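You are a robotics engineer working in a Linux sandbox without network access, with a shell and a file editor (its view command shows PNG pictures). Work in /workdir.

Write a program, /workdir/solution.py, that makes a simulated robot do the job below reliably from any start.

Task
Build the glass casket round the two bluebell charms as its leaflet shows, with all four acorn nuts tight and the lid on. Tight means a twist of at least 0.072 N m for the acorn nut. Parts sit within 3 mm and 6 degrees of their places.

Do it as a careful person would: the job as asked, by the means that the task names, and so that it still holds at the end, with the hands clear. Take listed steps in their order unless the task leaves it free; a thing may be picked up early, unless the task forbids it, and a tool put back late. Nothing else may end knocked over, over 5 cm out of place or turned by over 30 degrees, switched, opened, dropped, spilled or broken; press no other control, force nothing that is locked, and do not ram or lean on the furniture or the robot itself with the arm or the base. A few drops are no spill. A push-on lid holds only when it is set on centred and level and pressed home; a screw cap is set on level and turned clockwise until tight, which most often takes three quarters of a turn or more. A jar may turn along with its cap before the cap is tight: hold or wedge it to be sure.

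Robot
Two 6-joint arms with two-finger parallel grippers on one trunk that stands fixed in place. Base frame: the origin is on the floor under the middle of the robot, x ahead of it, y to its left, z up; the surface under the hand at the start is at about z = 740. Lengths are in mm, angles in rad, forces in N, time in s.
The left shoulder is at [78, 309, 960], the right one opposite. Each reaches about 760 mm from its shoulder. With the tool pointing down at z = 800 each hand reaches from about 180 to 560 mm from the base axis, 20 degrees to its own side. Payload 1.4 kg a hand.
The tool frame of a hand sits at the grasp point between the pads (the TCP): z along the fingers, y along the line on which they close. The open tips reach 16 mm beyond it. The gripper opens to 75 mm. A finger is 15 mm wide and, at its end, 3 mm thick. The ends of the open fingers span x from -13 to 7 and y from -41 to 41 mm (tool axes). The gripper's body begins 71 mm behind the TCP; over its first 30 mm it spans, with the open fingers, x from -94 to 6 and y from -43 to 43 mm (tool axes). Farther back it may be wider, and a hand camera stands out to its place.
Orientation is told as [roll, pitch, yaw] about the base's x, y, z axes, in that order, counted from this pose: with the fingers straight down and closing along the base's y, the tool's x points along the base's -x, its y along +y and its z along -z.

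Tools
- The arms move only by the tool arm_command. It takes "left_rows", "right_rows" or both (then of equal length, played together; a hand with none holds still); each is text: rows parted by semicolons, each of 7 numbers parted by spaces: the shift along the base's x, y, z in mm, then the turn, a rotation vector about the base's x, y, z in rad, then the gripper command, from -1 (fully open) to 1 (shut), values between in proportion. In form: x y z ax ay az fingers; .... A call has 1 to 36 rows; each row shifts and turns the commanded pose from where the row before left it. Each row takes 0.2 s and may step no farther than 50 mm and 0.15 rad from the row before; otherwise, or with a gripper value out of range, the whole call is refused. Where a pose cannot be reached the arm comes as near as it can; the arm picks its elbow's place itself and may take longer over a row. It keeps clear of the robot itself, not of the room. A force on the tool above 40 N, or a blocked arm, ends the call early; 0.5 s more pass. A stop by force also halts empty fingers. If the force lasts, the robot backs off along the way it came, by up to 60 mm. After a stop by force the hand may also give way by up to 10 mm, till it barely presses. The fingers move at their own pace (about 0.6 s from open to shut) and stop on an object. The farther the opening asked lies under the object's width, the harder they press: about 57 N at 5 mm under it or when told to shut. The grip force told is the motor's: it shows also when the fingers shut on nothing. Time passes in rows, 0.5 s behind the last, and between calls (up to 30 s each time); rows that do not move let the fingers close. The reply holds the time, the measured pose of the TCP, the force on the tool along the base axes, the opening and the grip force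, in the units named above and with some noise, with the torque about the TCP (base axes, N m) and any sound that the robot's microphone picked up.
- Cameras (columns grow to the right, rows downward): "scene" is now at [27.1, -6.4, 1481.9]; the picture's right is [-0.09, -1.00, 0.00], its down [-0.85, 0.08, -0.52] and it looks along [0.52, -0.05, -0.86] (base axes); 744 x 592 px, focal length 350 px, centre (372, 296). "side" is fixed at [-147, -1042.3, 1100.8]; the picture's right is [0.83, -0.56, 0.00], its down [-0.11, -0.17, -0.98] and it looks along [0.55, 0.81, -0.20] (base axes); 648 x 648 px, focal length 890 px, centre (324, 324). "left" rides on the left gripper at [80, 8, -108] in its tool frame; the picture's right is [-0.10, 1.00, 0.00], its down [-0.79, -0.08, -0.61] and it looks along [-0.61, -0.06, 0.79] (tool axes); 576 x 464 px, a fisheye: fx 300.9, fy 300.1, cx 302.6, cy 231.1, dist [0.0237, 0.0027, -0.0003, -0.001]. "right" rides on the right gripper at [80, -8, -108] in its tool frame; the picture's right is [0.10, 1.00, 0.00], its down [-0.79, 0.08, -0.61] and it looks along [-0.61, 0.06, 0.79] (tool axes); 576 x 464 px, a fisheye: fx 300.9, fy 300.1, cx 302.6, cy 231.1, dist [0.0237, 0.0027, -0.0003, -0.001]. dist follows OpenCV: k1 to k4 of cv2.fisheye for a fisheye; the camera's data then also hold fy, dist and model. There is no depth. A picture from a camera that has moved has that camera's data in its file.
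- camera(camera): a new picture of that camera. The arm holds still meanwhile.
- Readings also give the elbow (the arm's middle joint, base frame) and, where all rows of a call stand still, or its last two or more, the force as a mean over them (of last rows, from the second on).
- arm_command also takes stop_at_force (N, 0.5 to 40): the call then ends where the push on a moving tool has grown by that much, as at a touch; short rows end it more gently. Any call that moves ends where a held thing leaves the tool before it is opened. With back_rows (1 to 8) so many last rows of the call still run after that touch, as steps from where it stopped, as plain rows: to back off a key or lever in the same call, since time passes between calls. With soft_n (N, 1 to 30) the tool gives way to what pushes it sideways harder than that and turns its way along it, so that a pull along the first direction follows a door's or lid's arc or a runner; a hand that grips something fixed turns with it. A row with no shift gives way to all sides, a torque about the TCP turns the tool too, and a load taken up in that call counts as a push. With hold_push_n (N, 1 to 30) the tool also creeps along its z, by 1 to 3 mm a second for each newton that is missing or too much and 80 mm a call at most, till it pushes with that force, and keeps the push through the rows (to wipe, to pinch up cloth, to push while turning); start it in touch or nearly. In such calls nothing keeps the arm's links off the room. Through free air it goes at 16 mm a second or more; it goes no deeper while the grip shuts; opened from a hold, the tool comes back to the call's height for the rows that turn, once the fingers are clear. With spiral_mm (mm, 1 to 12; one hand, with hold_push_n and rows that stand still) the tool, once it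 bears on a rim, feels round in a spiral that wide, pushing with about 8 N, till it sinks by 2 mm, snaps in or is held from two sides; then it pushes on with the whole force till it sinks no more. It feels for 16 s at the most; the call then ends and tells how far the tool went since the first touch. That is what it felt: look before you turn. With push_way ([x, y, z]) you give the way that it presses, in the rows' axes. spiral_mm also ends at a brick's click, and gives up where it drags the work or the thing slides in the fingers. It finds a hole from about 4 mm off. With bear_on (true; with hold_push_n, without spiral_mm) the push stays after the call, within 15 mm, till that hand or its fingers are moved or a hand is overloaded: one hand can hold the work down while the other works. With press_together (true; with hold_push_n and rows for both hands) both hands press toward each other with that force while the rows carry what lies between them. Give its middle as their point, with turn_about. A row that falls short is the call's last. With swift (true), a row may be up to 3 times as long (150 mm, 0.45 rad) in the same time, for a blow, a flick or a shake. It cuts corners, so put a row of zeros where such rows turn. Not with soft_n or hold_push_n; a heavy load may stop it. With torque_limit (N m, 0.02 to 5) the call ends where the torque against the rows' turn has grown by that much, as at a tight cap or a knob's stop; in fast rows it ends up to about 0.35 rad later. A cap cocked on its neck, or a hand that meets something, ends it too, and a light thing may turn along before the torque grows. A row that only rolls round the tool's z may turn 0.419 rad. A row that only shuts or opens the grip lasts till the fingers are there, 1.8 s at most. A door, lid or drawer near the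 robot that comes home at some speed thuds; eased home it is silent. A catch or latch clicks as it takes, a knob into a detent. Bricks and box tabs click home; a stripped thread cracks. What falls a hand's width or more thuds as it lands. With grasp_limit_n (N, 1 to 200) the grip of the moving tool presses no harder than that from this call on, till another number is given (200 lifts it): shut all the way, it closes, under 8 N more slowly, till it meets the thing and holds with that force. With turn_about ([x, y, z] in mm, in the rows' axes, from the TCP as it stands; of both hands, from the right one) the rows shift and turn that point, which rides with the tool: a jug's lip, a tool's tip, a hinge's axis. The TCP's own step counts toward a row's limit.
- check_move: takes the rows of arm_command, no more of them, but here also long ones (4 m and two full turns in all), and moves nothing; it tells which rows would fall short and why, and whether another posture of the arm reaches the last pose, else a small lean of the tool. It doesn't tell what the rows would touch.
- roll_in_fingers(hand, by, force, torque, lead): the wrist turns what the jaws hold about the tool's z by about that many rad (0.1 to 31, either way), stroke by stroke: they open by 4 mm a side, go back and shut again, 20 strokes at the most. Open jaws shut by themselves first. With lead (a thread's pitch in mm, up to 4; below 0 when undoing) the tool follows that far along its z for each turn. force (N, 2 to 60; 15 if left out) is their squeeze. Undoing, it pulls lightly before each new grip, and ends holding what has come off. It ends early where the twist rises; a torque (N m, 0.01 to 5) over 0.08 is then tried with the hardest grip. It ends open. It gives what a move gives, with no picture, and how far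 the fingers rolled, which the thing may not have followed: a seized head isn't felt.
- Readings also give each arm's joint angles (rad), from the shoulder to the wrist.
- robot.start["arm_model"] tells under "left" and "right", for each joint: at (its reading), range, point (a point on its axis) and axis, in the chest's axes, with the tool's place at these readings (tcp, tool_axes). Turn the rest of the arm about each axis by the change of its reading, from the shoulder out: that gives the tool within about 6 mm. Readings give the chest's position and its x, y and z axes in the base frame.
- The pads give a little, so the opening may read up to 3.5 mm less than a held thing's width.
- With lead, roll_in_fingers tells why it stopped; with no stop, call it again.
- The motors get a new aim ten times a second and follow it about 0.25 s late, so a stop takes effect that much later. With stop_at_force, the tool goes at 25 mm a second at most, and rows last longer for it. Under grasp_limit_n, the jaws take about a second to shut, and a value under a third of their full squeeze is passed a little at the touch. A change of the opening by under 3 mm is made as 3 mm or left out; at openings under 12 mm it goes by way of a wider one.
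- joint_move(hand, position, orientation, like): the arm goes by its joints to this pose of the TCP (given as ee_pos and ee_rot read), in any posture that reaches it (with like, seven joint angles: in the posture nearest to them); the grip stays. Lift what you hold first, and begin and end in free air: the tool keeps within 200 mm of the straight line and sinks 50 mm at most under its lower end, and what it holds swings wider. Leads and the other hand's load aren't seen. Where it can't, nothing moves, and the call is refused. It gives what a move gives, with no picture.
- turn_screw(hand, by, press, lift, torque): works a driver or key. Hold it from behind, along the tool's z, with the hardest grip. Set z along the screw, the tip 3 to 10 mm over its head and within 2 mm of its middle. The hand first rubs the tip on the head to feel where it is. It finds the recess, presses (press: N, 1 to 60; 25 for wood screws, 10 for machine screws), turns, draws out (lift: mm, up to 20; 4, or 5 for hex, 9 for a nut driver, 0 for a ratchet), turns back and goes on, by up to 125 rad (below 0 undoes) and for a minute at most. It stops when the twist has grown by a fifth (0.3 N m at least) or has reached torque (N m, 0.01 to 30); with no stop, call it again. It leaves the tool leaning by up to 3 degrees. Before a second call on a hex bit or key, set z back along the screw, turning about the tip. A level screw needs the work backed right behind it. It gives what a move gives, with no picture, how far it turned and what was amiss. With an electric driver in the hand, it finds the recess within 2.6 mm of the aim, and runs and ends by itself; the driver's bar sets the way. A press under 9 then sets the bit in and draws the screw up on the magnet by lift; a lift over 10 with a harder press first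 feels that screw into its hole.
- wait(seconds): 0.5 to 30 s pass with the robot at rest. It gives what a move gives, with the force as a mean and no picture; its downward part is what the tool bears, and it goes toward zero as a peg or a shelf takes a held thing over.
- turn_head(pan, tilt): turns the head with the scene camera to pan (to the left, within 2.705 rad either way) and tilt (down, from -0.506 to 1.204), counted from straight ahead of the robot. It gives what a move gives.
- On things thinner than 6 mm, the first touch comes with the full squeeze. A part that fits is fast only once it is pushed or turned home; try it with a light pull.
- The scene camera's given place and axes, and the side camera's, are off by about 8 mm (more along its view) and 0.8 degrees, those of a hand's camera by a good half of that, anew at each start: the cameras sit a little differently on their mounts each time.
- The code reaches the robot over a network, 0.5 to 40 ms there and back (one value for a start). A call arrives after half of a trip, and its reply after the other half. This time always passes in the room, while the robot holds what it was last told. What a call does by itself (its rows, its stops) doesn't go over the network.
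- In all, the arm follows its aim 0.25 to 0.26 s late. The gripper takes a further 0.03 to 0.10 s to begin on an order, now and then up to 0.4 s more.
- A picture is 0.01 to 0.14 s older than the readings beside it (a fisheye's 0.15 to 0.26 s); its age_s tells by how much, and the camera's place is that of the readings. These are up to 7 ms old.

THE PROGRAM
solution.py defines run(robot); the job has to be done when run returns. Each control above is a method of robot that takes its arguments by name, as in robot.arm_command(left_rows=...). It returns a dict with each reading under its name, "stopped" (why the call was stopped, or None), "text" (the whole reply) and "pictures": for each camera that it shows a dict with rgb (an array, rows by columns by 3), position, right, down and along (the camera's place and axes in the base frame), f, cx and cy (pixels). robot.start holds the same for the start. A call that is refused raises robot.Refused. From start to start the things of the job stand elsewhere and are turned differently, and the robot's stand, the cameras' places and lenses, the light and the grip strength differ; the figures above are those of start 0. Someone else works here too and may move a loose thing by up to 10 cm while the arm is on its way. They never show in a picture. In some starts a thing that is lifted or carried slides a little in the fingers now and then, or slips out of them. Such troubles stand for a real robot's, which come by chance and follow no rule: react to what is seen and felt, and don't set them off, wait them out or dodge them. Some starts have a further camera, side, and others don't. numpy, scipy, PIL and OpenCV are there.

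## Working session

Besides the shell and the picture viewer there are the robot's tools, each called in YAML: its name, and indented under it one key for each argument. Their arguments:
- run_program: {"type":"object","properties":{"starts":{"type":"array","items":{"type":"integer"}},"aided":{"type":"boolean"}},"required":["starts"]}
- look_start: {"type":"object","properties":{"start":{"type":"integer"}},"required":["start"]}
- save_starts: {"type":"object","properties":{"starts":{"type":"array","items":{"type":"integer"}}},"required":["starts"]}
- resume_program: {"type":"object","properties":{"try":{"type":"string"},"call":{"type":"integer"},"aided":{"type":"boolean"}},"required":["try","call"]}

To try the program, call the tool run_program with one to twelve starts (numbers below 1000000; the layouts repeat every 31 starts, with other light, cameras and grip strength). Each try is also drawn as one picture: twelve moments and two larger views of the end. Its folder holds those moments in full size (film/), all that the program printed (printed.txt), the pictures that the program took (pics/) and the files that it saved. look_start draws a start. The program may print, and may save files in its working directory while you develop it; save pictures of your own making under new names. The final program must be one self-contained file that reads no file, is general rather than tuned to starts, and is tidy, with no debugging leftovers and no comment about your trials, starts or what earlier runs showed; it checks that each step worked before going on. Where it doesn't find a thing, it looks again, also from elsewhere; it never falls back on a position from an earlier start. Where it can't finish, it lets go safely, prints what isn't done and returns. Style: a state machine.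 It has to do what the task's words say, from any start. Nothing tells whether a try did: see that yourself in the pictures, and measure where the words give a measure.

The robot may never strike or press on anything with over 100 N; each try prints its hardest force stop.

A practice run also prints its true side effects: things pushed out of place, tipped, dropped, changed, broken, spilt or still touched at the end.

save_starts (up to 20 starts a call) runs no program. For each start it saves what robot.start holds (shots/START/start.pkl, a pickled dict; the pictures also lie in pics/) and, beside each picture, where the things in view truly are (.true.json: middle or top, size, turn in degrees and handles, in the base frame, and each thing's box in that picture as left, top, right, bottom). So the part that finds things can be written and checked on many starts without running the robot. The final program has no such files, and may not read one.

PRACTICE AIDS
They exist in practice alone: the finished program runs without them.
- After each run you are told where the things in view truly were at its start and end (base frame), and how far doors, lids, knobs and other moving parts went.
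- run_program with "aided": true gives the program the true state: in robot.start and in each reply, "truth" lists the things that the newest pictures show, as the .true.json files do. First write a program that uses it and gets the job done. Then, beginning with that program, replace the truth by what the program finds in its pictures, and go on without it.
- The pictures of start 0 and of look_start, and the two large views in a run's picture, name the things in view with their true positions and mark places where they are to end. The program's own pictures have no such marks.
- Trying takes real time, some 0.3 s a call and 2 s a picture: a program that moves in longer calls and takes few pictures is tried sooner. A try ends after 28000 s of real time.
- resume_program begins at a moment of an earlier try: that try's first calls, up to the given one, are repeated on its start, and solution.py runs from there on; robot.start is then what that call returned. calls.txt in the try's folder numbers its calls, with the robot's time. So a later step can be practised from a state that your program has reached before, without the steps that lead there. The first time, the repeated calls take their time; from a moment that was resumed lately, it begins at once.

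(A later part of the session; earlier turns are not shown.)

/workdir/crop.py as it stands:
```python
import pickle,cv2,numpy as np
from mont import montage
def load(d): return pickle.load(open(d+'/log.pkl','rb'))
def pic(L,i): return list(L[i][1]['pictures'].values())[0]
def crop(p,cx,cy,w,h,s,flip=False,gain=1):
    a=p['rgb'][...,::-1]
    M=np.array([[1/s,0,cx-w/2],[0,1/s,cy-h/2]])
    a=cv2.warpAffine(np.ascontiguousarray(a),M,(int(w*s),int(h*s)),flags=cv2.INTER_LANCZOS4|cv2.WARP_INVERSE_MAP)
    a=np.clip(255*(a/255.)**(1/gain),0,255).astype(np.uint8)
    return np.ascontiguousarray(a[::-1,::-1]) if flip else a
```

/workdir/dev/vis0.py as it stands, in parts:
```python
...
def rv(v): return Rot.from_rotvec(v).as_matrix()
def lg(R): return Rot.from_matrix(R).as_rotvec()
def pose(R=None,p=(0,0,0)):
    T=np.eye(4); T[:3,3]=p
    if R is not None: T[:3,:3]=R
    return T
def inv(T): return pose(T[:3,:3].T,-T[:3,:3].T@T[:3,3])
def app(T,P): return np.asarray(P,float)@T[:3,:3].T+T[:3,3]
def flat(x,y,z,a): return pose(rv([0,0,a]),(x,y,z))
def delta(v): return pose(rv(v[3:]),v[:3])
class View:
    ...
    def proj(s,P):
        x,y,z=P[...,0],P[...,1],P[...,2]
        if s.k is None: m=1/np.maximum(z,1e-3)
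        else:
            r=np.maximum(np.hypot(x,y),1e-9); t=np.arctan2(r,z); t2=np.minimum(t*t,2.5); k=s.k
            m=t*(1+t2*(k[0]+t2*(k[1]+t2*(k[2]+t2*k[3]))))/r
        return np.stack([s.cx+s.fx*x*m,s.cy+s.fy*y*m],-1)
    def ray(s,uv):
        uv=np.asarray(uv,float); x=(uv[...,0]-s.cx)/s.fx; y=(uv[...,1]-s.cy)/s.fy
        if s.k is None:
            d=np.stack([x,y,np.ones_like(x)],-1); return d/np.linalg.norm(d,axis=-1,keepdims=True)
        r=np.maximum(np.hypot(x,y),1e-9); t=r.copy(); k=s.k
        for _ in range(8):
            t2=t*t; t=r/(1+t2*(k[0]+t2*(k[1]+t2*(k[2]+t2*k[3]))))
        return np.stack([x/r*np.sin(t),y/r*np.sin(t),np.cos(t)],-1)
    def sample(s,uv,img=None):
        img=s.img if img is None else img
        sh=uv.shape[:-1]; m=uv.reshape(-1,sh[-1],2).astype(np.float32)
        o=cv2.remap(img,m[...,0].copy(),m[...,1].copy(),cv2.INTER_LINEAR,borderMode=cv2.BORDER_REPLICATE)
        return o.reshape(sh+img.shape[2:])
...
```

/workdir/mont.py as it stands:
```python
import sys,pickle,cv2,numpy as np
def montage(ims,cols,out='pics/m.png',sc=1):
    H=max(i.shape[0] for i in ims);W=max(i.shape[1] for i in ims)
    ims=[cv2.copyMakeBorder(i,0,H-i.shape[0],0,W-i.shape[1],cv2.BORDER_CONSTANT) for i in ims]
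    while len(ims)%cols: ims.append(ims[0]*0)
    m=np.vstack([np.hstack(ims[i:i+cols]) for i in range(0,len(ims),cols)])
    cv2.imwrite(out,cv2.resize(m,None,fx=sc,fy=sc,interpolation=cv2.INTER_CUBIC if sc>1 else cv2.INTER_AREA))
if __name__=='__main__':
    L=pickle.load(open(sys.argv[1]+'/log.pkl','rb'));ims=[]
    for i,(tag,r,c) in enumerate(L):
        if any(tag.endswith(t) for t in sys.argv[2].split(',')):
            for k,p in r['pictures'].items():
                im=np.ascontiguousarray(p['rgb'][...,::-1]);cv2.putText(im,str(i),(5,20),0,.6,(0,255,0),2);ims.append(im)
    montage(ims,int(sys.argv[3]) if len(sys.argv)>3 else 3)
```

View /workdir/pics/m.png

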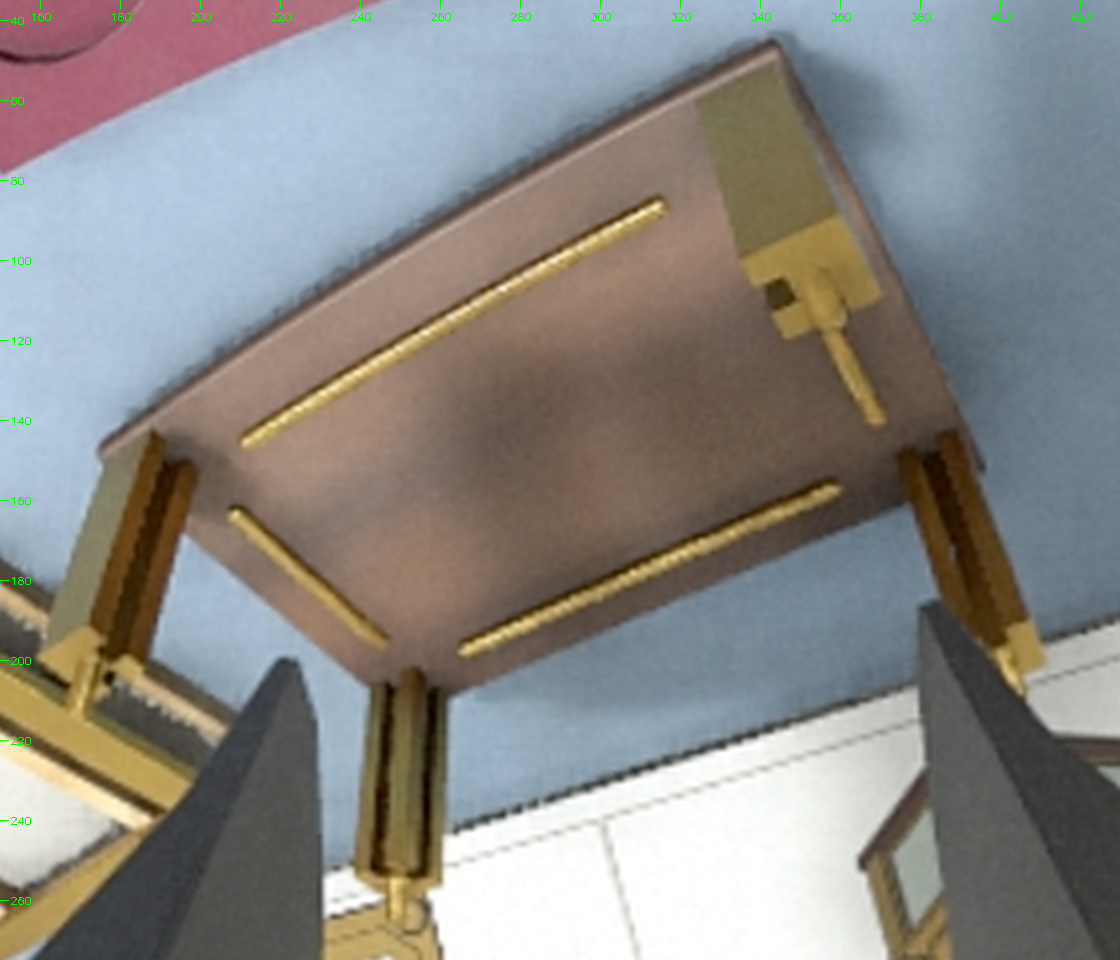

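```bash
cd /workdir; cat > dev/fit0.py <<'E'
class Model:
    def __init__(s):
        s.P=[];s.T=[];s.id=[];s.boxes=[];s.rods=[];s.n=0
    def line(s,a,b,n,trim=1.0):
        a=np.array(a,float);b=np.array(b,float);L=np.linalg.norm(b-a);t=(b-a)/L
        u=np.linspace(trim,L-trim,n) if n>1 else np.array([L/2])
        s.P.append(a+u[:,None]*t);s.T.append(np.tile(t,(n,1)));s.id.append(np.full(n,s.n));s.n+=1
    def loop(s,pts,z,ns,trim=1.):
        for i,a in enumerate(pts):
            n=ns[i%len(ns)]
            if n: s.line([*a,z],[*pts[(i+1)%len(pts)],z],n,trim)
    def rect(s,hx,hy,z,ns,trim=1.): s.loop([(-hx,-hy),(hx,-hy),(hx,hy),(-hx,hy)],z,ns,trim)
    def circle(s,c,r,n):
        a=np.arange(n)*2*np.pi/n;u=np.c_[np.cos(a),np.sin(a),0*a]
        s.P.append(np.array(c)+r*u);s.T.append(np.c_[-u[:,1],u[:,0],0*a]);s.id.append(np.full(n,s.n));s.n+=1
    def box(s,a,b): s.boxes.append((np.minimum(a,b),np.maximum(a,b)))
    def rod(s,a,b,r,n): s.rods.append((np.array(a,float),np.array(b,float),r,n))
    def points(s,eye):
        P=list(s.P);T=list(s.T);I=list(s.id);k=s.n
        for a,b,r,n in s.rods:
            t=(b-a)/np.linalg.norm(b-a);c=a+np.linspace(0,1,n)[:,None]*(b-a)
            e=eye-a;e=e-t*(e@t);d=np.linalg.norm(e);e/=d;w=np.cross(t,e)
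            for sg in(1,-1):
                P.append(c+r*(sg*w*np.sqrt(1-(r/d)**2)+e*r/d));T.append(np.tile(t,(n,1)));I.append(np.full(n,k));k+=1
        return np.vstack(P),np.vstack(T),np.concatenate(I)
    def visible(s,P,eye):
        if not s.boxes: return np.ones(len(P),bool)
        lo=np.array([b[0] for b in s.boxes])+.12;hi=np.array([b[1] for b in s.boxes])-.12
        d=eye-P;d=np.where(abs(d)<1e-6,1e-6,d)[:,None]
        a=(lo-P[:,None])/d;b=(hi-P[:,None])/d
        t0=np.minimum(a,b).max(2);t1=np.maximum(a,b).min(2)
        return ~((t1>np.maximum(t0,0))&(t0<1)).any(1)
def normals(v,T,P,Tn):
    uv=v.proj(app(T,P));t=v.proj(app(T,P+.2*Tn))-uv;l=np.linalg.norm(t,axis=1,keepdims=True)+1e-9;t/=l
    return uv,np.c_[-t[:,1],t[:,0]],t,l[:,0]/.2
def search(v,uv,n,t,rng,sig):
    o=np.arange(-rng-1.5,rng+1.51,.5)
    g=uv[:,None]+o[None,:,None]*n[:,None]
    pr=(v.sample(g)+v.sample(g+t[:,None])+v.sample(g-t[:,None]))/3
    d=np.linalg.norm(pr[:,2:]-pr[:,:-2],axis=2);o=o[1:-1]
    pk=(d[:,1:-1]>=d[:,:-2])&(d[:,1:-1]>d[:,2:]);c=d[:,1:-1]
    sc=pk*c/(c+15)*np.exp(-.5*(o[1:-1]/sig)**2)
    j=sc.argmax(1);i=np.arange(len(j));a,b,c=d[i,j],d[i,j+1],d[i,j+2]
    off=o[j+1]+.25*(a-c)/np.minimum(a-2*b+c,-1e-6)
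    return off,b*(sc[i,j]>0)
def free(v,uv):
    u=np.clip(np.round(uv).astype(int),0,[v.w-1,v.h-1])
    ok=(uv[:,0]>3)&(uv[:,0]<v.w-4)&(uv[:,1]>3)&(uv[:,1]<v.h-4)
    return ok&~v.mask[u[:,1],u[:,0]]
def dark_mask(v):
    a=v.img;m=((a.max(2)<75)&(a.max(2)-a.min(2)<16)).astype(np.uint8)
    m=cv2.morphologyEx(m,cv2.MORPH_OPEN,np.ones((3,3)))
    n,l=cv2.connectedComponents(m);keep=np.unique(l[-3:]);keep=keep[keep>0]
    v.mask=cv2.dilate(np.isin(l,keep).astype(np.uint8),np.ones((9,9)))>0
def match(v,m,T,rng,sig):
    eye=inv(T)[:3,3];P,Tn,I=m.points(eye)
    uv,n,t,l=normals(v,T,P,Tn)
    ok=m.visible(P,eye)&free(v,uv)&(l>.3)
    k=np.nonzero(ok)[0]
    off,st=search(v,uv[k],n[k],t[k],rng,sig)
    return k,P[k],uv[k]+off[:,None]*n[k],n[k],st,off
def refine(v,m,T,sched=((8,6),(6,4),(4,3),(3,2),(2,1.5),(2,1)),prior=(20,.15)):
    T0=T
    for rng,sig in sched:
        k,P,tg,n,st,off=match(v,m,T,rng,sig)
        w0=st/(st+15)*(st>4)
        for it in range(3):
            r=((v.proj(app(T,P))-tg)*n).sum(1)
            J=np.array([(((v.proj(app(T@delta(e*s),P))-tg)*n).sum(1)-r)/s for e,s in zip(np.eye(6),[.01]*3+[1e-4]*3)]).T
            w=w0/(1+(r/(sig*.4))**2)
            D=inv(T0)@T;e=np.r_[D[:3,3],lg(D[:3,:3])];W=np.diag([1/prior[0]**2]*3+[1/prior[1]**2]*3)*sig**2
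            T=T@delta(-np.linalg.solve(J.T@(J*w[:,None])+W,J.T@(w*r)+W@e))
    k,P,tg,n,st,off=match(v,m,T,2,1)
    return T,float((st/(st+15)*np.exp(-.5*(off/.6)**2)).mean())
def coarse(v,m,T,R=40,angs=(-.08,-.04,0,.04,.08),scs=(.95,1,1.05)):
    gx=cv2.Sobel(v.img,cv2.CV_32F,1,0)/8;gy=cv2.Sobel(v.img,cv2.CV_32F,0,1)/8
    maps=[]
    for a in np.arange(8)*np.pi/8:
        d=np.linalg.norm(gx*np.cos(a)+gy*np.sin(a),axis=2);e=np.linalg.norm(-gx*np.sin(a)+gy*np.cos(a),axis=2)
        d=np.maximum(d-e,0);d=d/(d+8)*~v.mask
        maps.append(np.pad(cv2.GaussianBlur(d.astype(np.float32),(0,0),1.2),R))
    out=[];c=T[:3,3];ax=c/np.linalg.norm(c)
    for a in angs:
      for sc in scs:
        T1=pose(rv(ax*a))@pose(None,c*(sc-1))@T
        eye=inv(T1)[:3,3];P,Tn,I=m.points(eye);uv,n,t,l=normals(v,T1,P,Tn)
        ok=m.visible(P,eye)&(uv[:,0]>0)&(uv[:,0]<v.w-1)&(uv[:,1]>0)&(uv[:,1]<v.h-1)
        b=np.round(np.arctan2(n[:,1],n[:,0])/(np.pi/8)).astype(int)%8;S=0
        for (x,y),bb in zip(np.round(uv[ok]).astype(int),b[ok]): S=S+maps[bb][y:y+2*R+1,x:x+2*R+1]
        j=np.unravel_index(S.argmax(),S.shape);u0=v.proj(T1[:3,3]);d0=v.ray(u0);d1=v.ray(u0+[j[1]-R,j[0]-R])
        out.append((S.max()/ok.sum(),pose(rv(np.cross(d0,d1)))@T1))
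    out.sort(key=lambda o:-o[0]);return [o[1] for o in out]
def draw(v,m,T,box=None,s=4,gain=1.3):
    k,P,tg,n,st,off=match(v,m,T,2,1);uv=v.proj(app(T,P))
    if box is None: box=(*(uv.min(0)-10),*(uv.max(0)+10))
    x0,y0,x1,y1=box
    a=cv2.warpAffine(np.ascontiguousarray(v.rgb[...,::-1]),np.array([[1/s,0,x0],[0,1/s,y0]]),(int((x1-x0)*s),int((y1-y0)*s)),flags=cv2.INTER_CUBIC|cv2.WARP_INVERSE_MAP)
    a=(255*(a/255.)**(1/gain)).astype(np.uint8)
    for u,o,q in zip(uv,off,st): cv2.circle(a,tuple(np.round((u-[x0,y0])*s*8).astype(int)),8,(0,255,0) if abs(o)<.7 and q>4 else (0,0,255),-1,cv2.LINE_AA,3)
    return a
def bundle(vs,Ts,build,par,freep,iters=5,rng=2,sig=1.2):
    from scipy.optimize import least_squares
    par=dict(par)
    for it in range(iters):
        m=build(par);M=[match(v,m,T,rng,sig) for v,T in zip(vs,Ts)]
        def res(x):
            mm=build({**par,**dict(zip(freep,x))});o=[]
            for i,(v,T,(k,P,tg,n,st,off)) in enumerate(zip(vs,Ts,M)):
                P=mm.points(inv(T)[:3,3])[0][k]
                o.append(((v.proj(app(T@delta(x[len(freep)+6*i:][:6]*[1,1,1,.01,.01,.01]),P))-tg)*n).sum(1)*np.sqrt(st/(st+15)*(st>4)))
            return np.r_[np.concatenate(o),.05*(x-x0)]
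        x0=np.r_[[par[k] for k in freep],np.zeros(6*len(vs))]
        r=least_squares(res,x0,loss='cauchy',f_scale=.35,max_nfev=6)
        par.update(zip(freep,r.x))
        Ts=[T@delta(r.x[len(freep)+6*i:][:6]*[1,1,1,.01,.01,.01]) for i,T in enumerate(Ts)]
    sd=np.sqrt(np.diag(np.linalg.inv(r.jac.T@r.jac)))*.4
    print('rms',np.median(abs(r.fun)),' '.join(f'{k}={par[k]:.2f}({s:.2f})' for k,s in zip(freep,sd)))
    return par,Ts
E
cat > g_base.py <<'E'
exec(open('dev/vis0.py').read());exec(open('dev/fit0.py').read())
from crop import *
def base(g):
    m=Model();h=g['h'];H=g['H']
    m.box([-g['hx'],-g['hy'],0],[g['hx'],g['hy'],h]);m.rect(g['hx'],g['hy'],h-g['ch'],[20,14],3)
    for sx in(1,-1):
      for sy in(1,-1):
        S=np.array([sx,sy,1]);c=np.array([g['px'],g['py']]);o=g['po'];i=g['pi'];s=g['sw'];d=g['sd']
        pts=[(o,o),(-i,o),(-i,s),(-d,s),(-d,-s),(-i,-s),(-i,-i),(-s,-i),(-s,-d),(s,-d),(s,-i),(o,-i)]
        pts=[(c+p)*S[:2] for p in pts]
        m.loop(pts,H,[5,2,1,1,1,2,2,1,1,1,2,5],1.2)
        for j in(0,1,2,5,6,7,10,11): m.line([*pts[j],h],[*pts[j],H],9,3)
        for a,b in(((-d,-d),(o,o)),((-i,s),(o,o)),((s,-i),(o,o)),((-i,-i),(-s,-s))):
            m.box(np.r_[c+a,h]*S,np.r_[c+b,H]*S)
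        c2=np.array([g['qx'],g['qy']])
        m.rod(np.r_[c2,H+2]*S,np.r_[c2,g['top']-2.5]*S,g['r'],4)
        m.box(np.r_[c2-1.6,H]*S,np.r_[c2+1.6,g['top']]*S)
    for s in(1,-1):
        m.rod([-35,s*g['ry'],g['rz']],[35,s*g['ry'],g['rz']],g['rr'],14)
        m.rod([s*g['rx'],-17,g['rz']],[s*g['rx'],17,g['rz']],g['rr'],8)
    return m
g=dict(hx=65,hy=45,h=8,ch=.3,H=55,px=57,py=37,qx=57,qy=37,po=6,pi=6,sw=1.8,sd=2.6,r=2,top=67,rx=51,ry=31,rz=9,rr=1.2)
if __name__=='__main__':
    L=load('runs/005_start3');vs=[];Ts=[];W=flat(569,60,740,np.radians(93))
    for i in(3,5,7,9,11,13,15):
        v=View(pic(L,i));dark_mask(v);m=base(g)
        c=[refine(v,m,T) for T in coarse(v,m,inv(v.T)@W)[:5]]
        T,s=max(c,key=lambda c:c[1]);vs.append(v);Ts.append(T)
        C=W@inv(T);print(i,round(s,2),(C[:3,3]-v.T[:3,3]).round(1),np.degrees(lg(C[:3,:3]@v.T[:3,:3].T)).round(1))
    g,Ts=bundle(vs,Ts,base,g,[k for k in g if k not in('hx','top','h')],6,3,2)
    g,Ts=bundle(vs,Ts,base,g,[k for k in g if k not in('hx','top','h')],3)
    pickle.dump((g,Ts),open('g_base.pkl','wb'))
    montage([draw(vs[i],base(g),Ts[i],s=3.3) for i in(0,1,3,5)],2)
E
time python3 g_base.py
```

```text
3 0.52 [-2.1  2.2 -7.6] [2.4 2.9 2.6]
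5 0.51 [ 1.   0.1 -4.7] [0.9 2.4 2.4]
7 0.49 [ 4.9  0.8 -4.6] [1.4 1.7 2.4]
9 0.51 [-2.8 -0.  -3.4] [1.2 2.4 2.3]
11 0.5 [ 0.9  0.6 -6.3] [0.6 2.6 2.1]
13 0.48 [ 0.1 -1.4 -4.3] [0.8 2.5 2.2]
15 0.53 [ 1.9  1.4 -5.8] [1.  2.3 2.1]
rms 0.15625180151284462 hy=44.67(0.06) ch=-0.31(2.53) H=54.95(2.53) px=57.20(0.05) py=37.06(0.05) qx=57.51(8.00) qy=37.08(8.00) po=5.99(0.03) pi=6.05(0.03) sw=1.91(0.02) sd=2.59(0.09) r=1.44(8.00) rx=50.77(0.07) ry=30.85(0.05) rz=9.72(2.53) rr=0.80(0.02)
rms 0.15147788813273771 hy=44.67(0.06) ch=-0.43(2.53) H=55.06(2.53) px=57.20(0.05) py=37.05(0.05) qx=57.51(8.00) qy=37.08(8.00) po=6.00(0.03) pi=6.04(0.03) sw=1.91(0.02) sd=2.60(0.09) r=1.44(8.00) rx=50.72(0.07) ry=30.77(0.05) rz=9.90(2.53) rr=0.82(0.02)
real	0m24.771s
user	0m28.908s
sys	0m0.423s
```

View /workdir/pics/m.png

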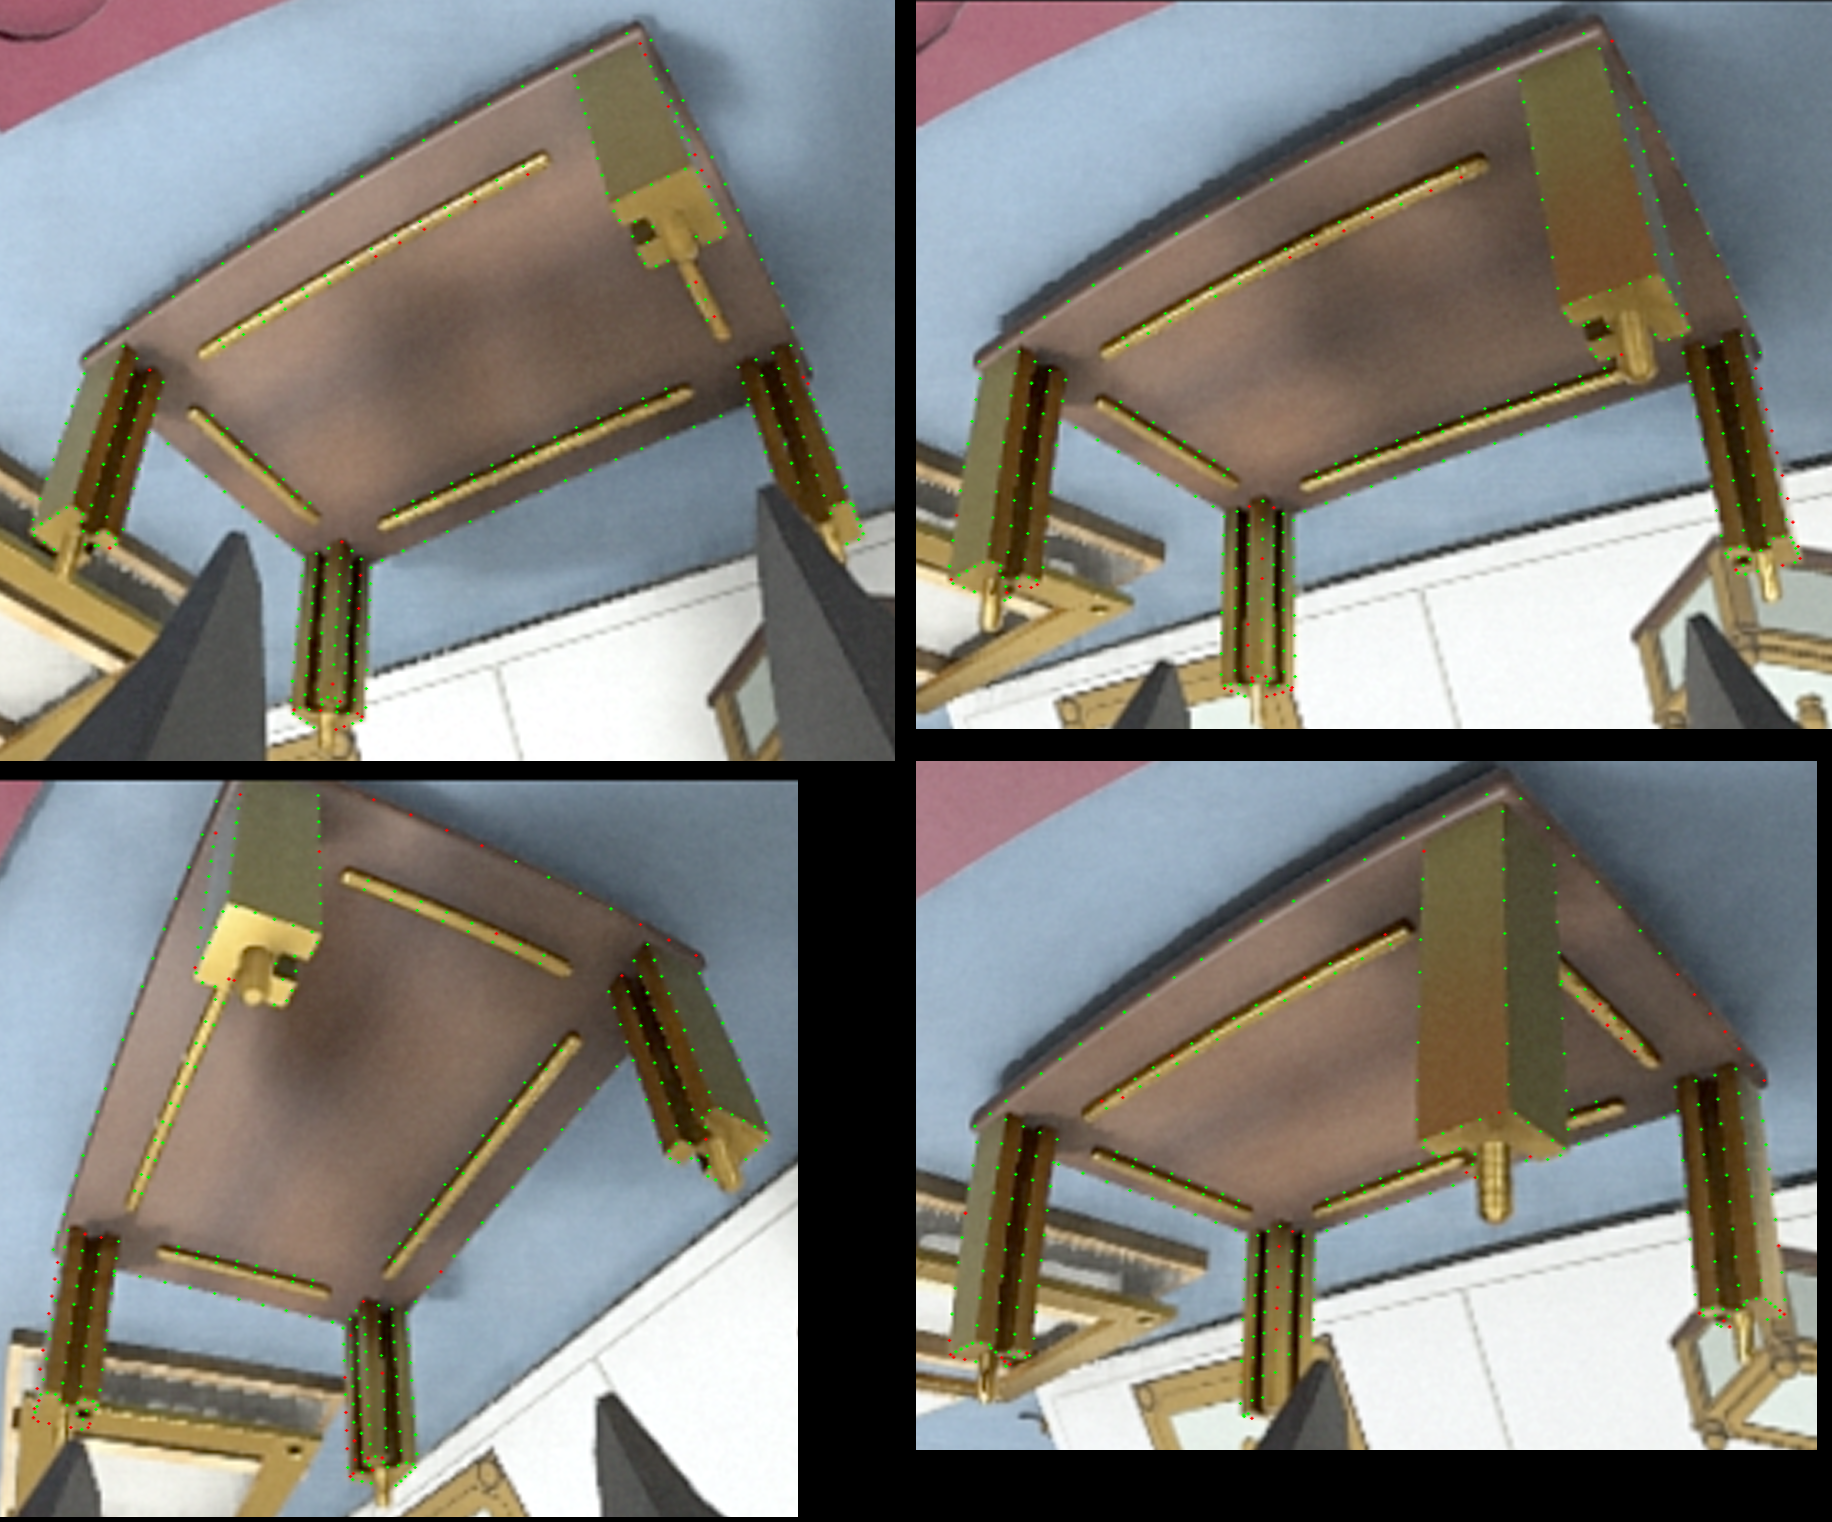

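```bash
cd /workdir; python3 -c "
from crop import *
L=load('runs/005_start3')
ims=[crop(pic(L,42),270,85,150,100,4,0,1.3),crop(pic(L,44),400,80,150,100,4,0,1.3),crop(pic(L,53),330,75,150,100,4,0,1.3),crop(pic(L,27),300,120,150,100,4,0,1.3),crop(pic(L,29),330,140,150,100,4,0,1.3),crop(pic(L,70),320,140,105,70,600/105,0,1.6)]
montage(ims,3,'pics/m1.png')
ims=[crop(pic(L,i),x,y,50,50,6,0,1.4) for i,x,y in((56,317,169),(58,317,177),(60,320,133),(62,325,143),(65,317,143),(67,317,138),(60,505,178),(67,118,42),(65,103,118))]+[crop(pic(L,72),68,80,80,80,3.75,0,1.4),crop(pic(L,74),318,128,80,80,3.75,0,1.6),crop(pic(L,70),460,208,60,60,5,0,1.6)]
montage(ims,6,'pics/m2.png')
montage([cv2.imread('pics/m1.png'),],1)
cv2.imwrite('pics/m.png',np.vstack([cv2.imread('pics/m1.png'),cv2.imread('pics/m2.png')]))
"
```

```text
(no output)
```

View /workdir/pics/m.png

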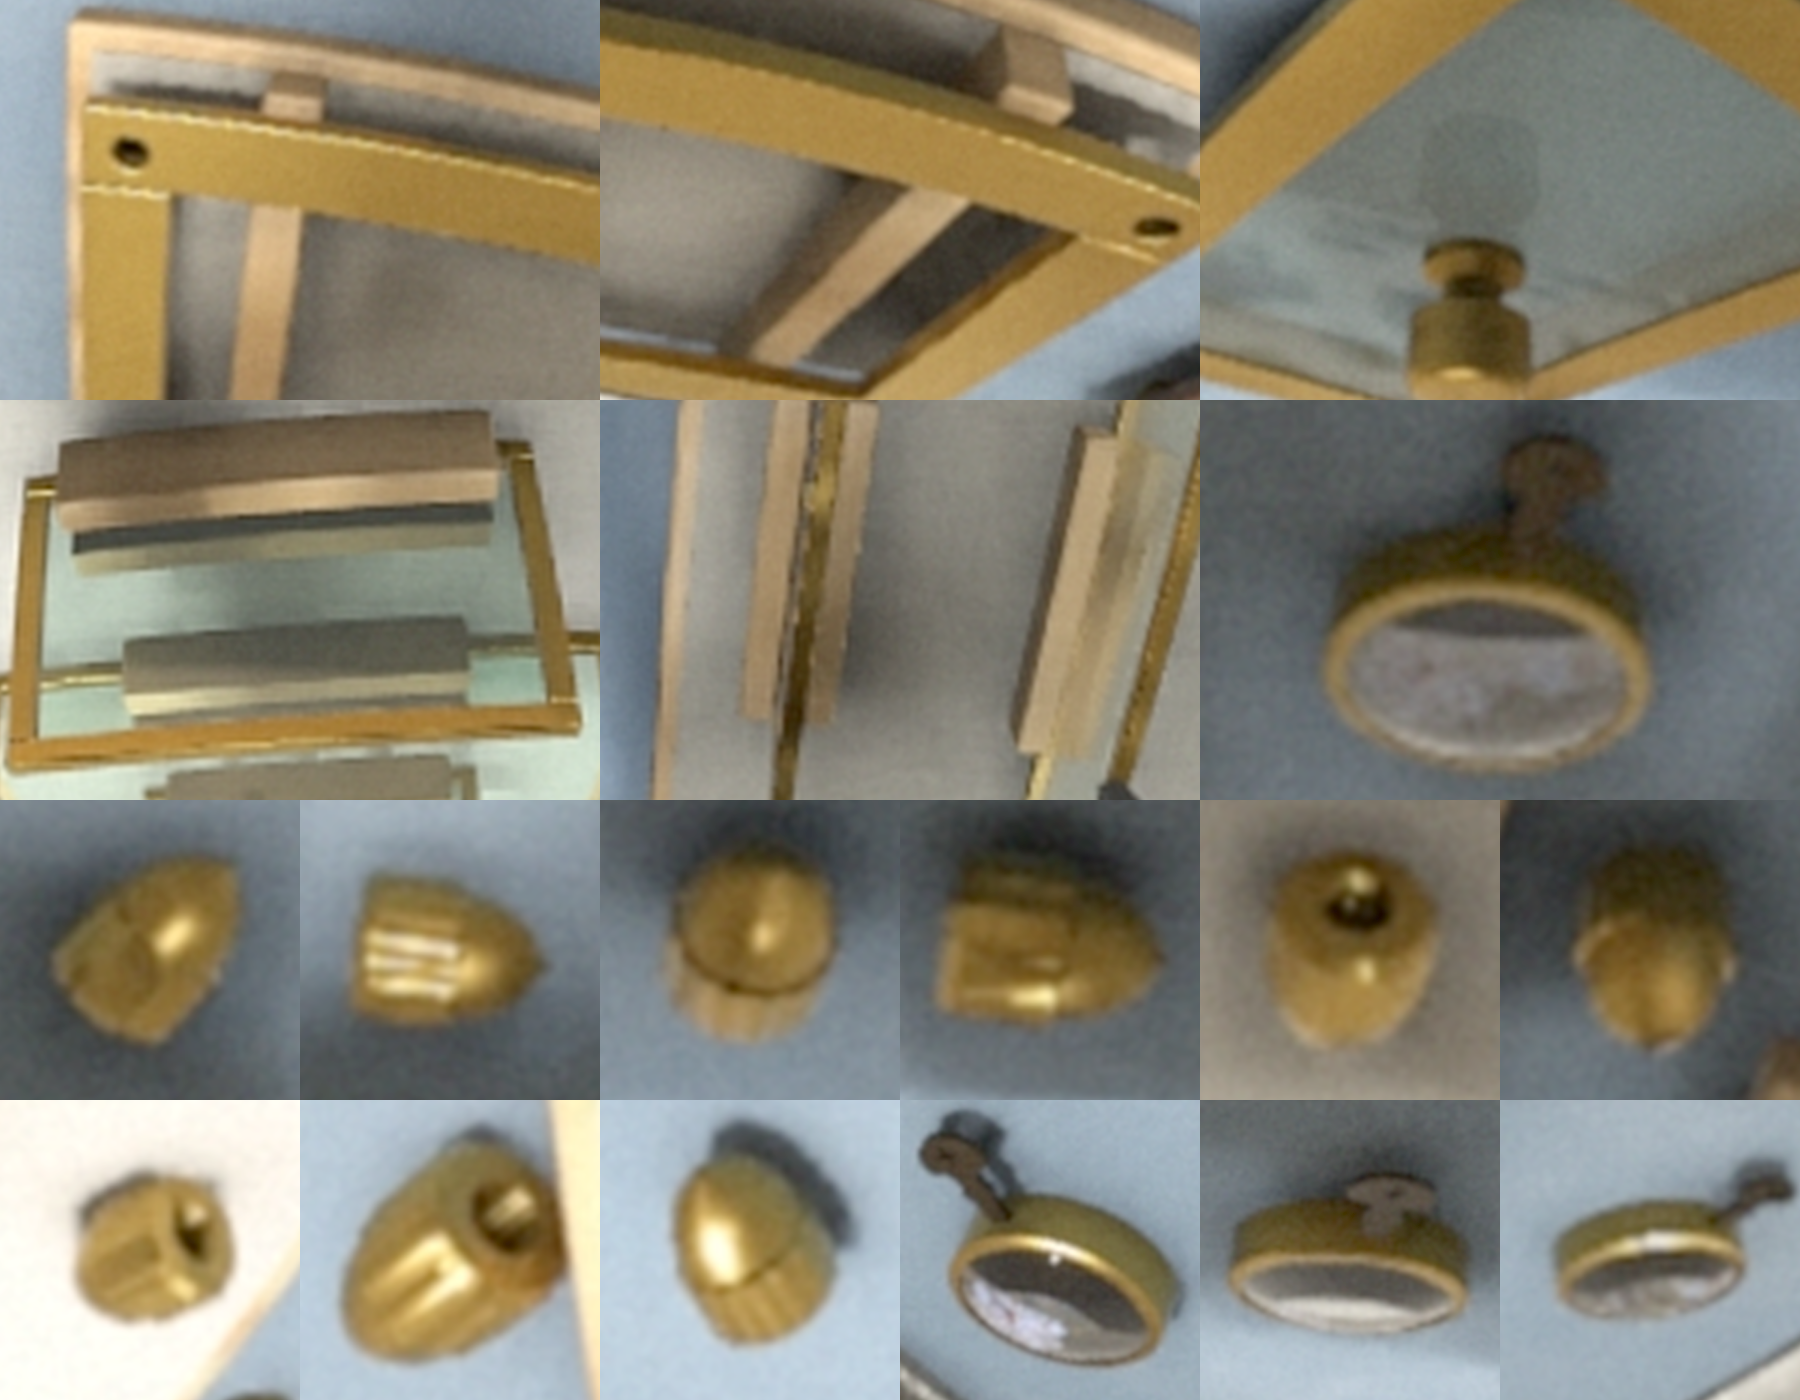

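```bash
cd /workdir; cat > g_rest.py <<'E'
exec(open('dev/vis0.py').read());exec(open('dev/fit0.py').read())
from crop import *
def rim(g):
    m=Model();t=4
    m.rect(g['hx'],g['hy'],t,[20,14],3);m.rect(g['ix'],g['iy'],t,[16,10],3)
    m.rect(g['hx'],g['hy'],g['z0'],[20,14],3);m.rect(g['ix'],g['iy'],g['z0'],[16,10],3)
    for s in(1,-1):
        m.box([-g['hx'],s*g['iy'],g['z0']],[g['hx'],s*g['hy'],t]);m.box([s*g['ix'],-g['hy'],g['z0']],[s*g['hx'],g['hy'],t])
        for u in(1,-1): m.circle([s*g['px'],u*g['py'],t],g['r'],8)
    return m
def lid(g):
    m=Model();x,y,c=g['hx'],g['hy'],g['c'];z1,z0=g['z1'],g['z0']
    pts=[(-x+c,-y),(x-c,-y),(x,-y+c),(x,y-c),(x-c,y),(-x+c,y),(-x,y-c),(-x,-y+c)]
    m.loop(pts,z1,[18,3,10,3],1.5);m.loop(pts,z0,[18,3,10,3],1.5);m.rect(g['ix'],g['iy'],z1,[16,10],3)
    m.box([-x+c,-y,z0],[x-c,y,z1]);m.box([-x,-y+c,z0],[x,y-c,z1])
    m.box([-5,-5,14],[5,5,25]);m.circle([0,0,26],g['kt'],12);m.rod([0,0,g['kz']+2],[0,0,24],g['kr'],5)
    return m
def cushion(g):
    m=Model();x,y=g['hx'],g['hy']
    m.rect(x,y,12,[18,10],3);m.rect(x,y,g['z0'],[18,10],3);m.box([-x,-y,g['z0']],[x,y,12])
    m.circle([g['ax'],g['ay'],12],g['r'],24);m.circle([g['bx'],g['by'],12],g['r'],24)
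    return m
def rack(g):
    m=Model()
    m.rect(g['hx'],g['hy'],8,[16,22],3);m.box([-g['hx'],-g['hy'],0],[g['hx'],g['hy'],8])
    for k,L in enumerate((34,54,34,54)):
        y=(k-1.5)*g['d']+g['y0'];t=g['t'];H=g['H'];f=g['f']
        for s in(1,-1):
            m.line([-L,y+s*t,H],[L,y+s*t,H],12,3);m.line([-L,y+s*t,H-f],[L,y+s*t,H-f],12,4)
            for u in(1,-1):
                m.line([u*L,y+s*t,10],[u*L,y+s*t,H],7,3);m.line([u*(L-f),y+s*t,10],[u*(L-f),y+s*t,H],7,4)
            a,b,z,l=g['g'],g['w'],g['rz'],g['rl']
            for yy,zz in((a,z),(b,z),(b,8)): m.line([-l,y+s*yy,zz],[l,y+s*yy,zz],8,2)
            m.box([-l,y+s*a,8],[l,y+s*b,z])
            m.box([s*L,y-t,8],[s*(L-f),y+t,H])
        m.box([-L,y-t,H-f],[L,y+t,H])
    return m
if __name__=='__main__':
  L=load('runs/005_start3');ims=[]
  for b,g,fix,W,I in((rim,dict(hx=64,hy=44,ix=50,iy=30,z0=0,px=57,py=37,r=2.5),('hx',),flat(586,-115,757,np.radians(-81)),(42,44,46,49)),
    (lid,dict(hx=56,hy=36,c=8,z1=7,z0=4,ix=47,iy=27,kt=6,kr=7,kz=15),('hx','kz'),flat(398,-65,740,np.radians(165)),(49,51,53,18)),
    (cushion,dict(hx=49,hy=29,z0=0,ax=24,ay=0,bx=-24,by=0,r=18),('hx',),flat(460,72,740,np.radians(80)),(18,20,22)),
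    (rack,dict(hx=65,hy=95,d=48,y0=0,t=1.5,H=53.5,f=3,g=2.2,w=7,rz=20,rl=28),('d',),flat(438,237,740,np.radians(-100)),(25,27,29,31))):
    vs=[];Ts=[]
    for i in I:
        v=View(pic(L,i));dark_mask(v);m=b(g)
        c=[refine(v,m,T) for T in coarse(v,m,inv(v.T)@W)[:5]]
        T,s=max(c,key=lambda c:c[1]);vs.append(v);Ts.append(T)
        C=W@inv(T);print(i,round(s,2),(C[:3,3]-v.T[:3,3]).round(1),np.degrees(lg(C[:3,:3]@v.T[:3,:3].T)).round(1))
    g,Ts=bundle(vs,Ts,b,g,[k for k in g if k not in fix],6,3,2)
    g,Ts=bundle(vs,Ts,b,g,[k for k in g if k not in fix],3)
    ims+=[draw(vs[i],b(g),Ts[i],s=2.2) for i in(1,2)]
  montage(ims,3)
E
time python3 g_rest.py
```

```text
42 0.41 [-0.8 -3.9  1.6] [ 0.  -1.7  0.2]
44 0.41 [-2.3 -3.9  3.9] [-0.1 -1.7 -0.1]
46 0.39 [ 1.3 -2.   3.7] [-0.1 -1.9  0.2]
49 0.49 [2.7 1.7 4.4] [ 0.5 -1.5  0.4]
rms 0.1372230000139032 hy=44.15(0.12) ix=51.15(0.06) iy=31.03(0.10) z0=0.68(0.06) px=57.14(0.08) py=37.13(0.12) r=2.33(0.05)
rms 0.13340099740751998 hy=44.14(0.12) ix=51.15(0.06) iy=31.02(0.10) z0=0.68(0.06) px=57.14(0.08) py=37.11(0.12) r=2.32(0.05)
49 0.4 [ 2.7 10.1  6.1] [-2.3 -1.7  0.2]
51 0.39 [-0.6 -1.4 -0.8] [ 0.2 -1.7  0.4]
53 0.4 [-5.6 -5.4  5.5] [ 0.4 -1.2  0.2]
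18 0.43 [5.6 4.5 2.4] [2.1 1.1 2.4]
rms 0.06054982355272676 hy=35.97(0.05) c=11.03(0.07) z1=7.88(0.18) z0=7.88(0.18) ix=45.88(8.00) iy=25.81(8.00) kt=6.29(0.10) kr=6.94(0.06)
rms 0.059865064245531466 hy=35.98(0.05) c=11.03(0.08) z1=7.82(0.18) z0=7.82(0.18) ix=45.88(8.00) iy=25.81(8.00) kt=6.28(0.10) kr=6.94(0.06)
18 0.41 [ 6.8 -1.   2.6] [2.7 1.5 2.1]
20 0.46 [5.3 9.1 9.5] [1.  4.  1.3]
22 0.39 [-0.2  0.5  4.8] [2.5 2.2 2.3]
rms 0.09848483824541629 hy=28.85(0.08) z0=1.28(0.14) ax=26.05(0.11) ay=-0.34(0.09) bx=-26.35(0.09) by=-0.22(0.10) r=18.21(0.05)
rms 0.0991868460136301 hy=28.85(0.08) z0=1.28(0.14) ax=26.06(0.11) ay=-0.34(0.09) bx=-26.34(0.09) by=-0.23(0.10) r=18.21(0.05)
25 0.5 [ 5.1 -2.9  3.6] [1.3 1.6 1.6]
27 0.5 [ 1.1 -1.8 -0.1] [-0.2  2.   1.6]
29 0.48 [-0.1  4.1  0.3] [0.6 1.4 1.6]
31 0.54 [ 0.5 -0.   2.3] [0.6 1.9 1.4]
rms 0.19058379991506907 hx=64.42(0.07) hy=94.02(0.09) y0=0.86(0.10) t=1.33(0.03) H=53.34(0.10) f=3.31(0.04) g=2.27(0.04) w=7.84(0.04) rz=19.45(0.09) rl=28.46(8.00)
rms 0.18999793328714437 hx=64.42(0.07) hy=93.99(0.09) y0=0.84(0.10) t=1.32(0.03) H=53.32(0.10) f=3.32(0.04) g=2.28(0.04) w=7.83(0.04) rz=19.42(0.09) rl=28.90(8.04)
real	0m13.581s
user	0m20.363s
sys	0m0.496s
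```

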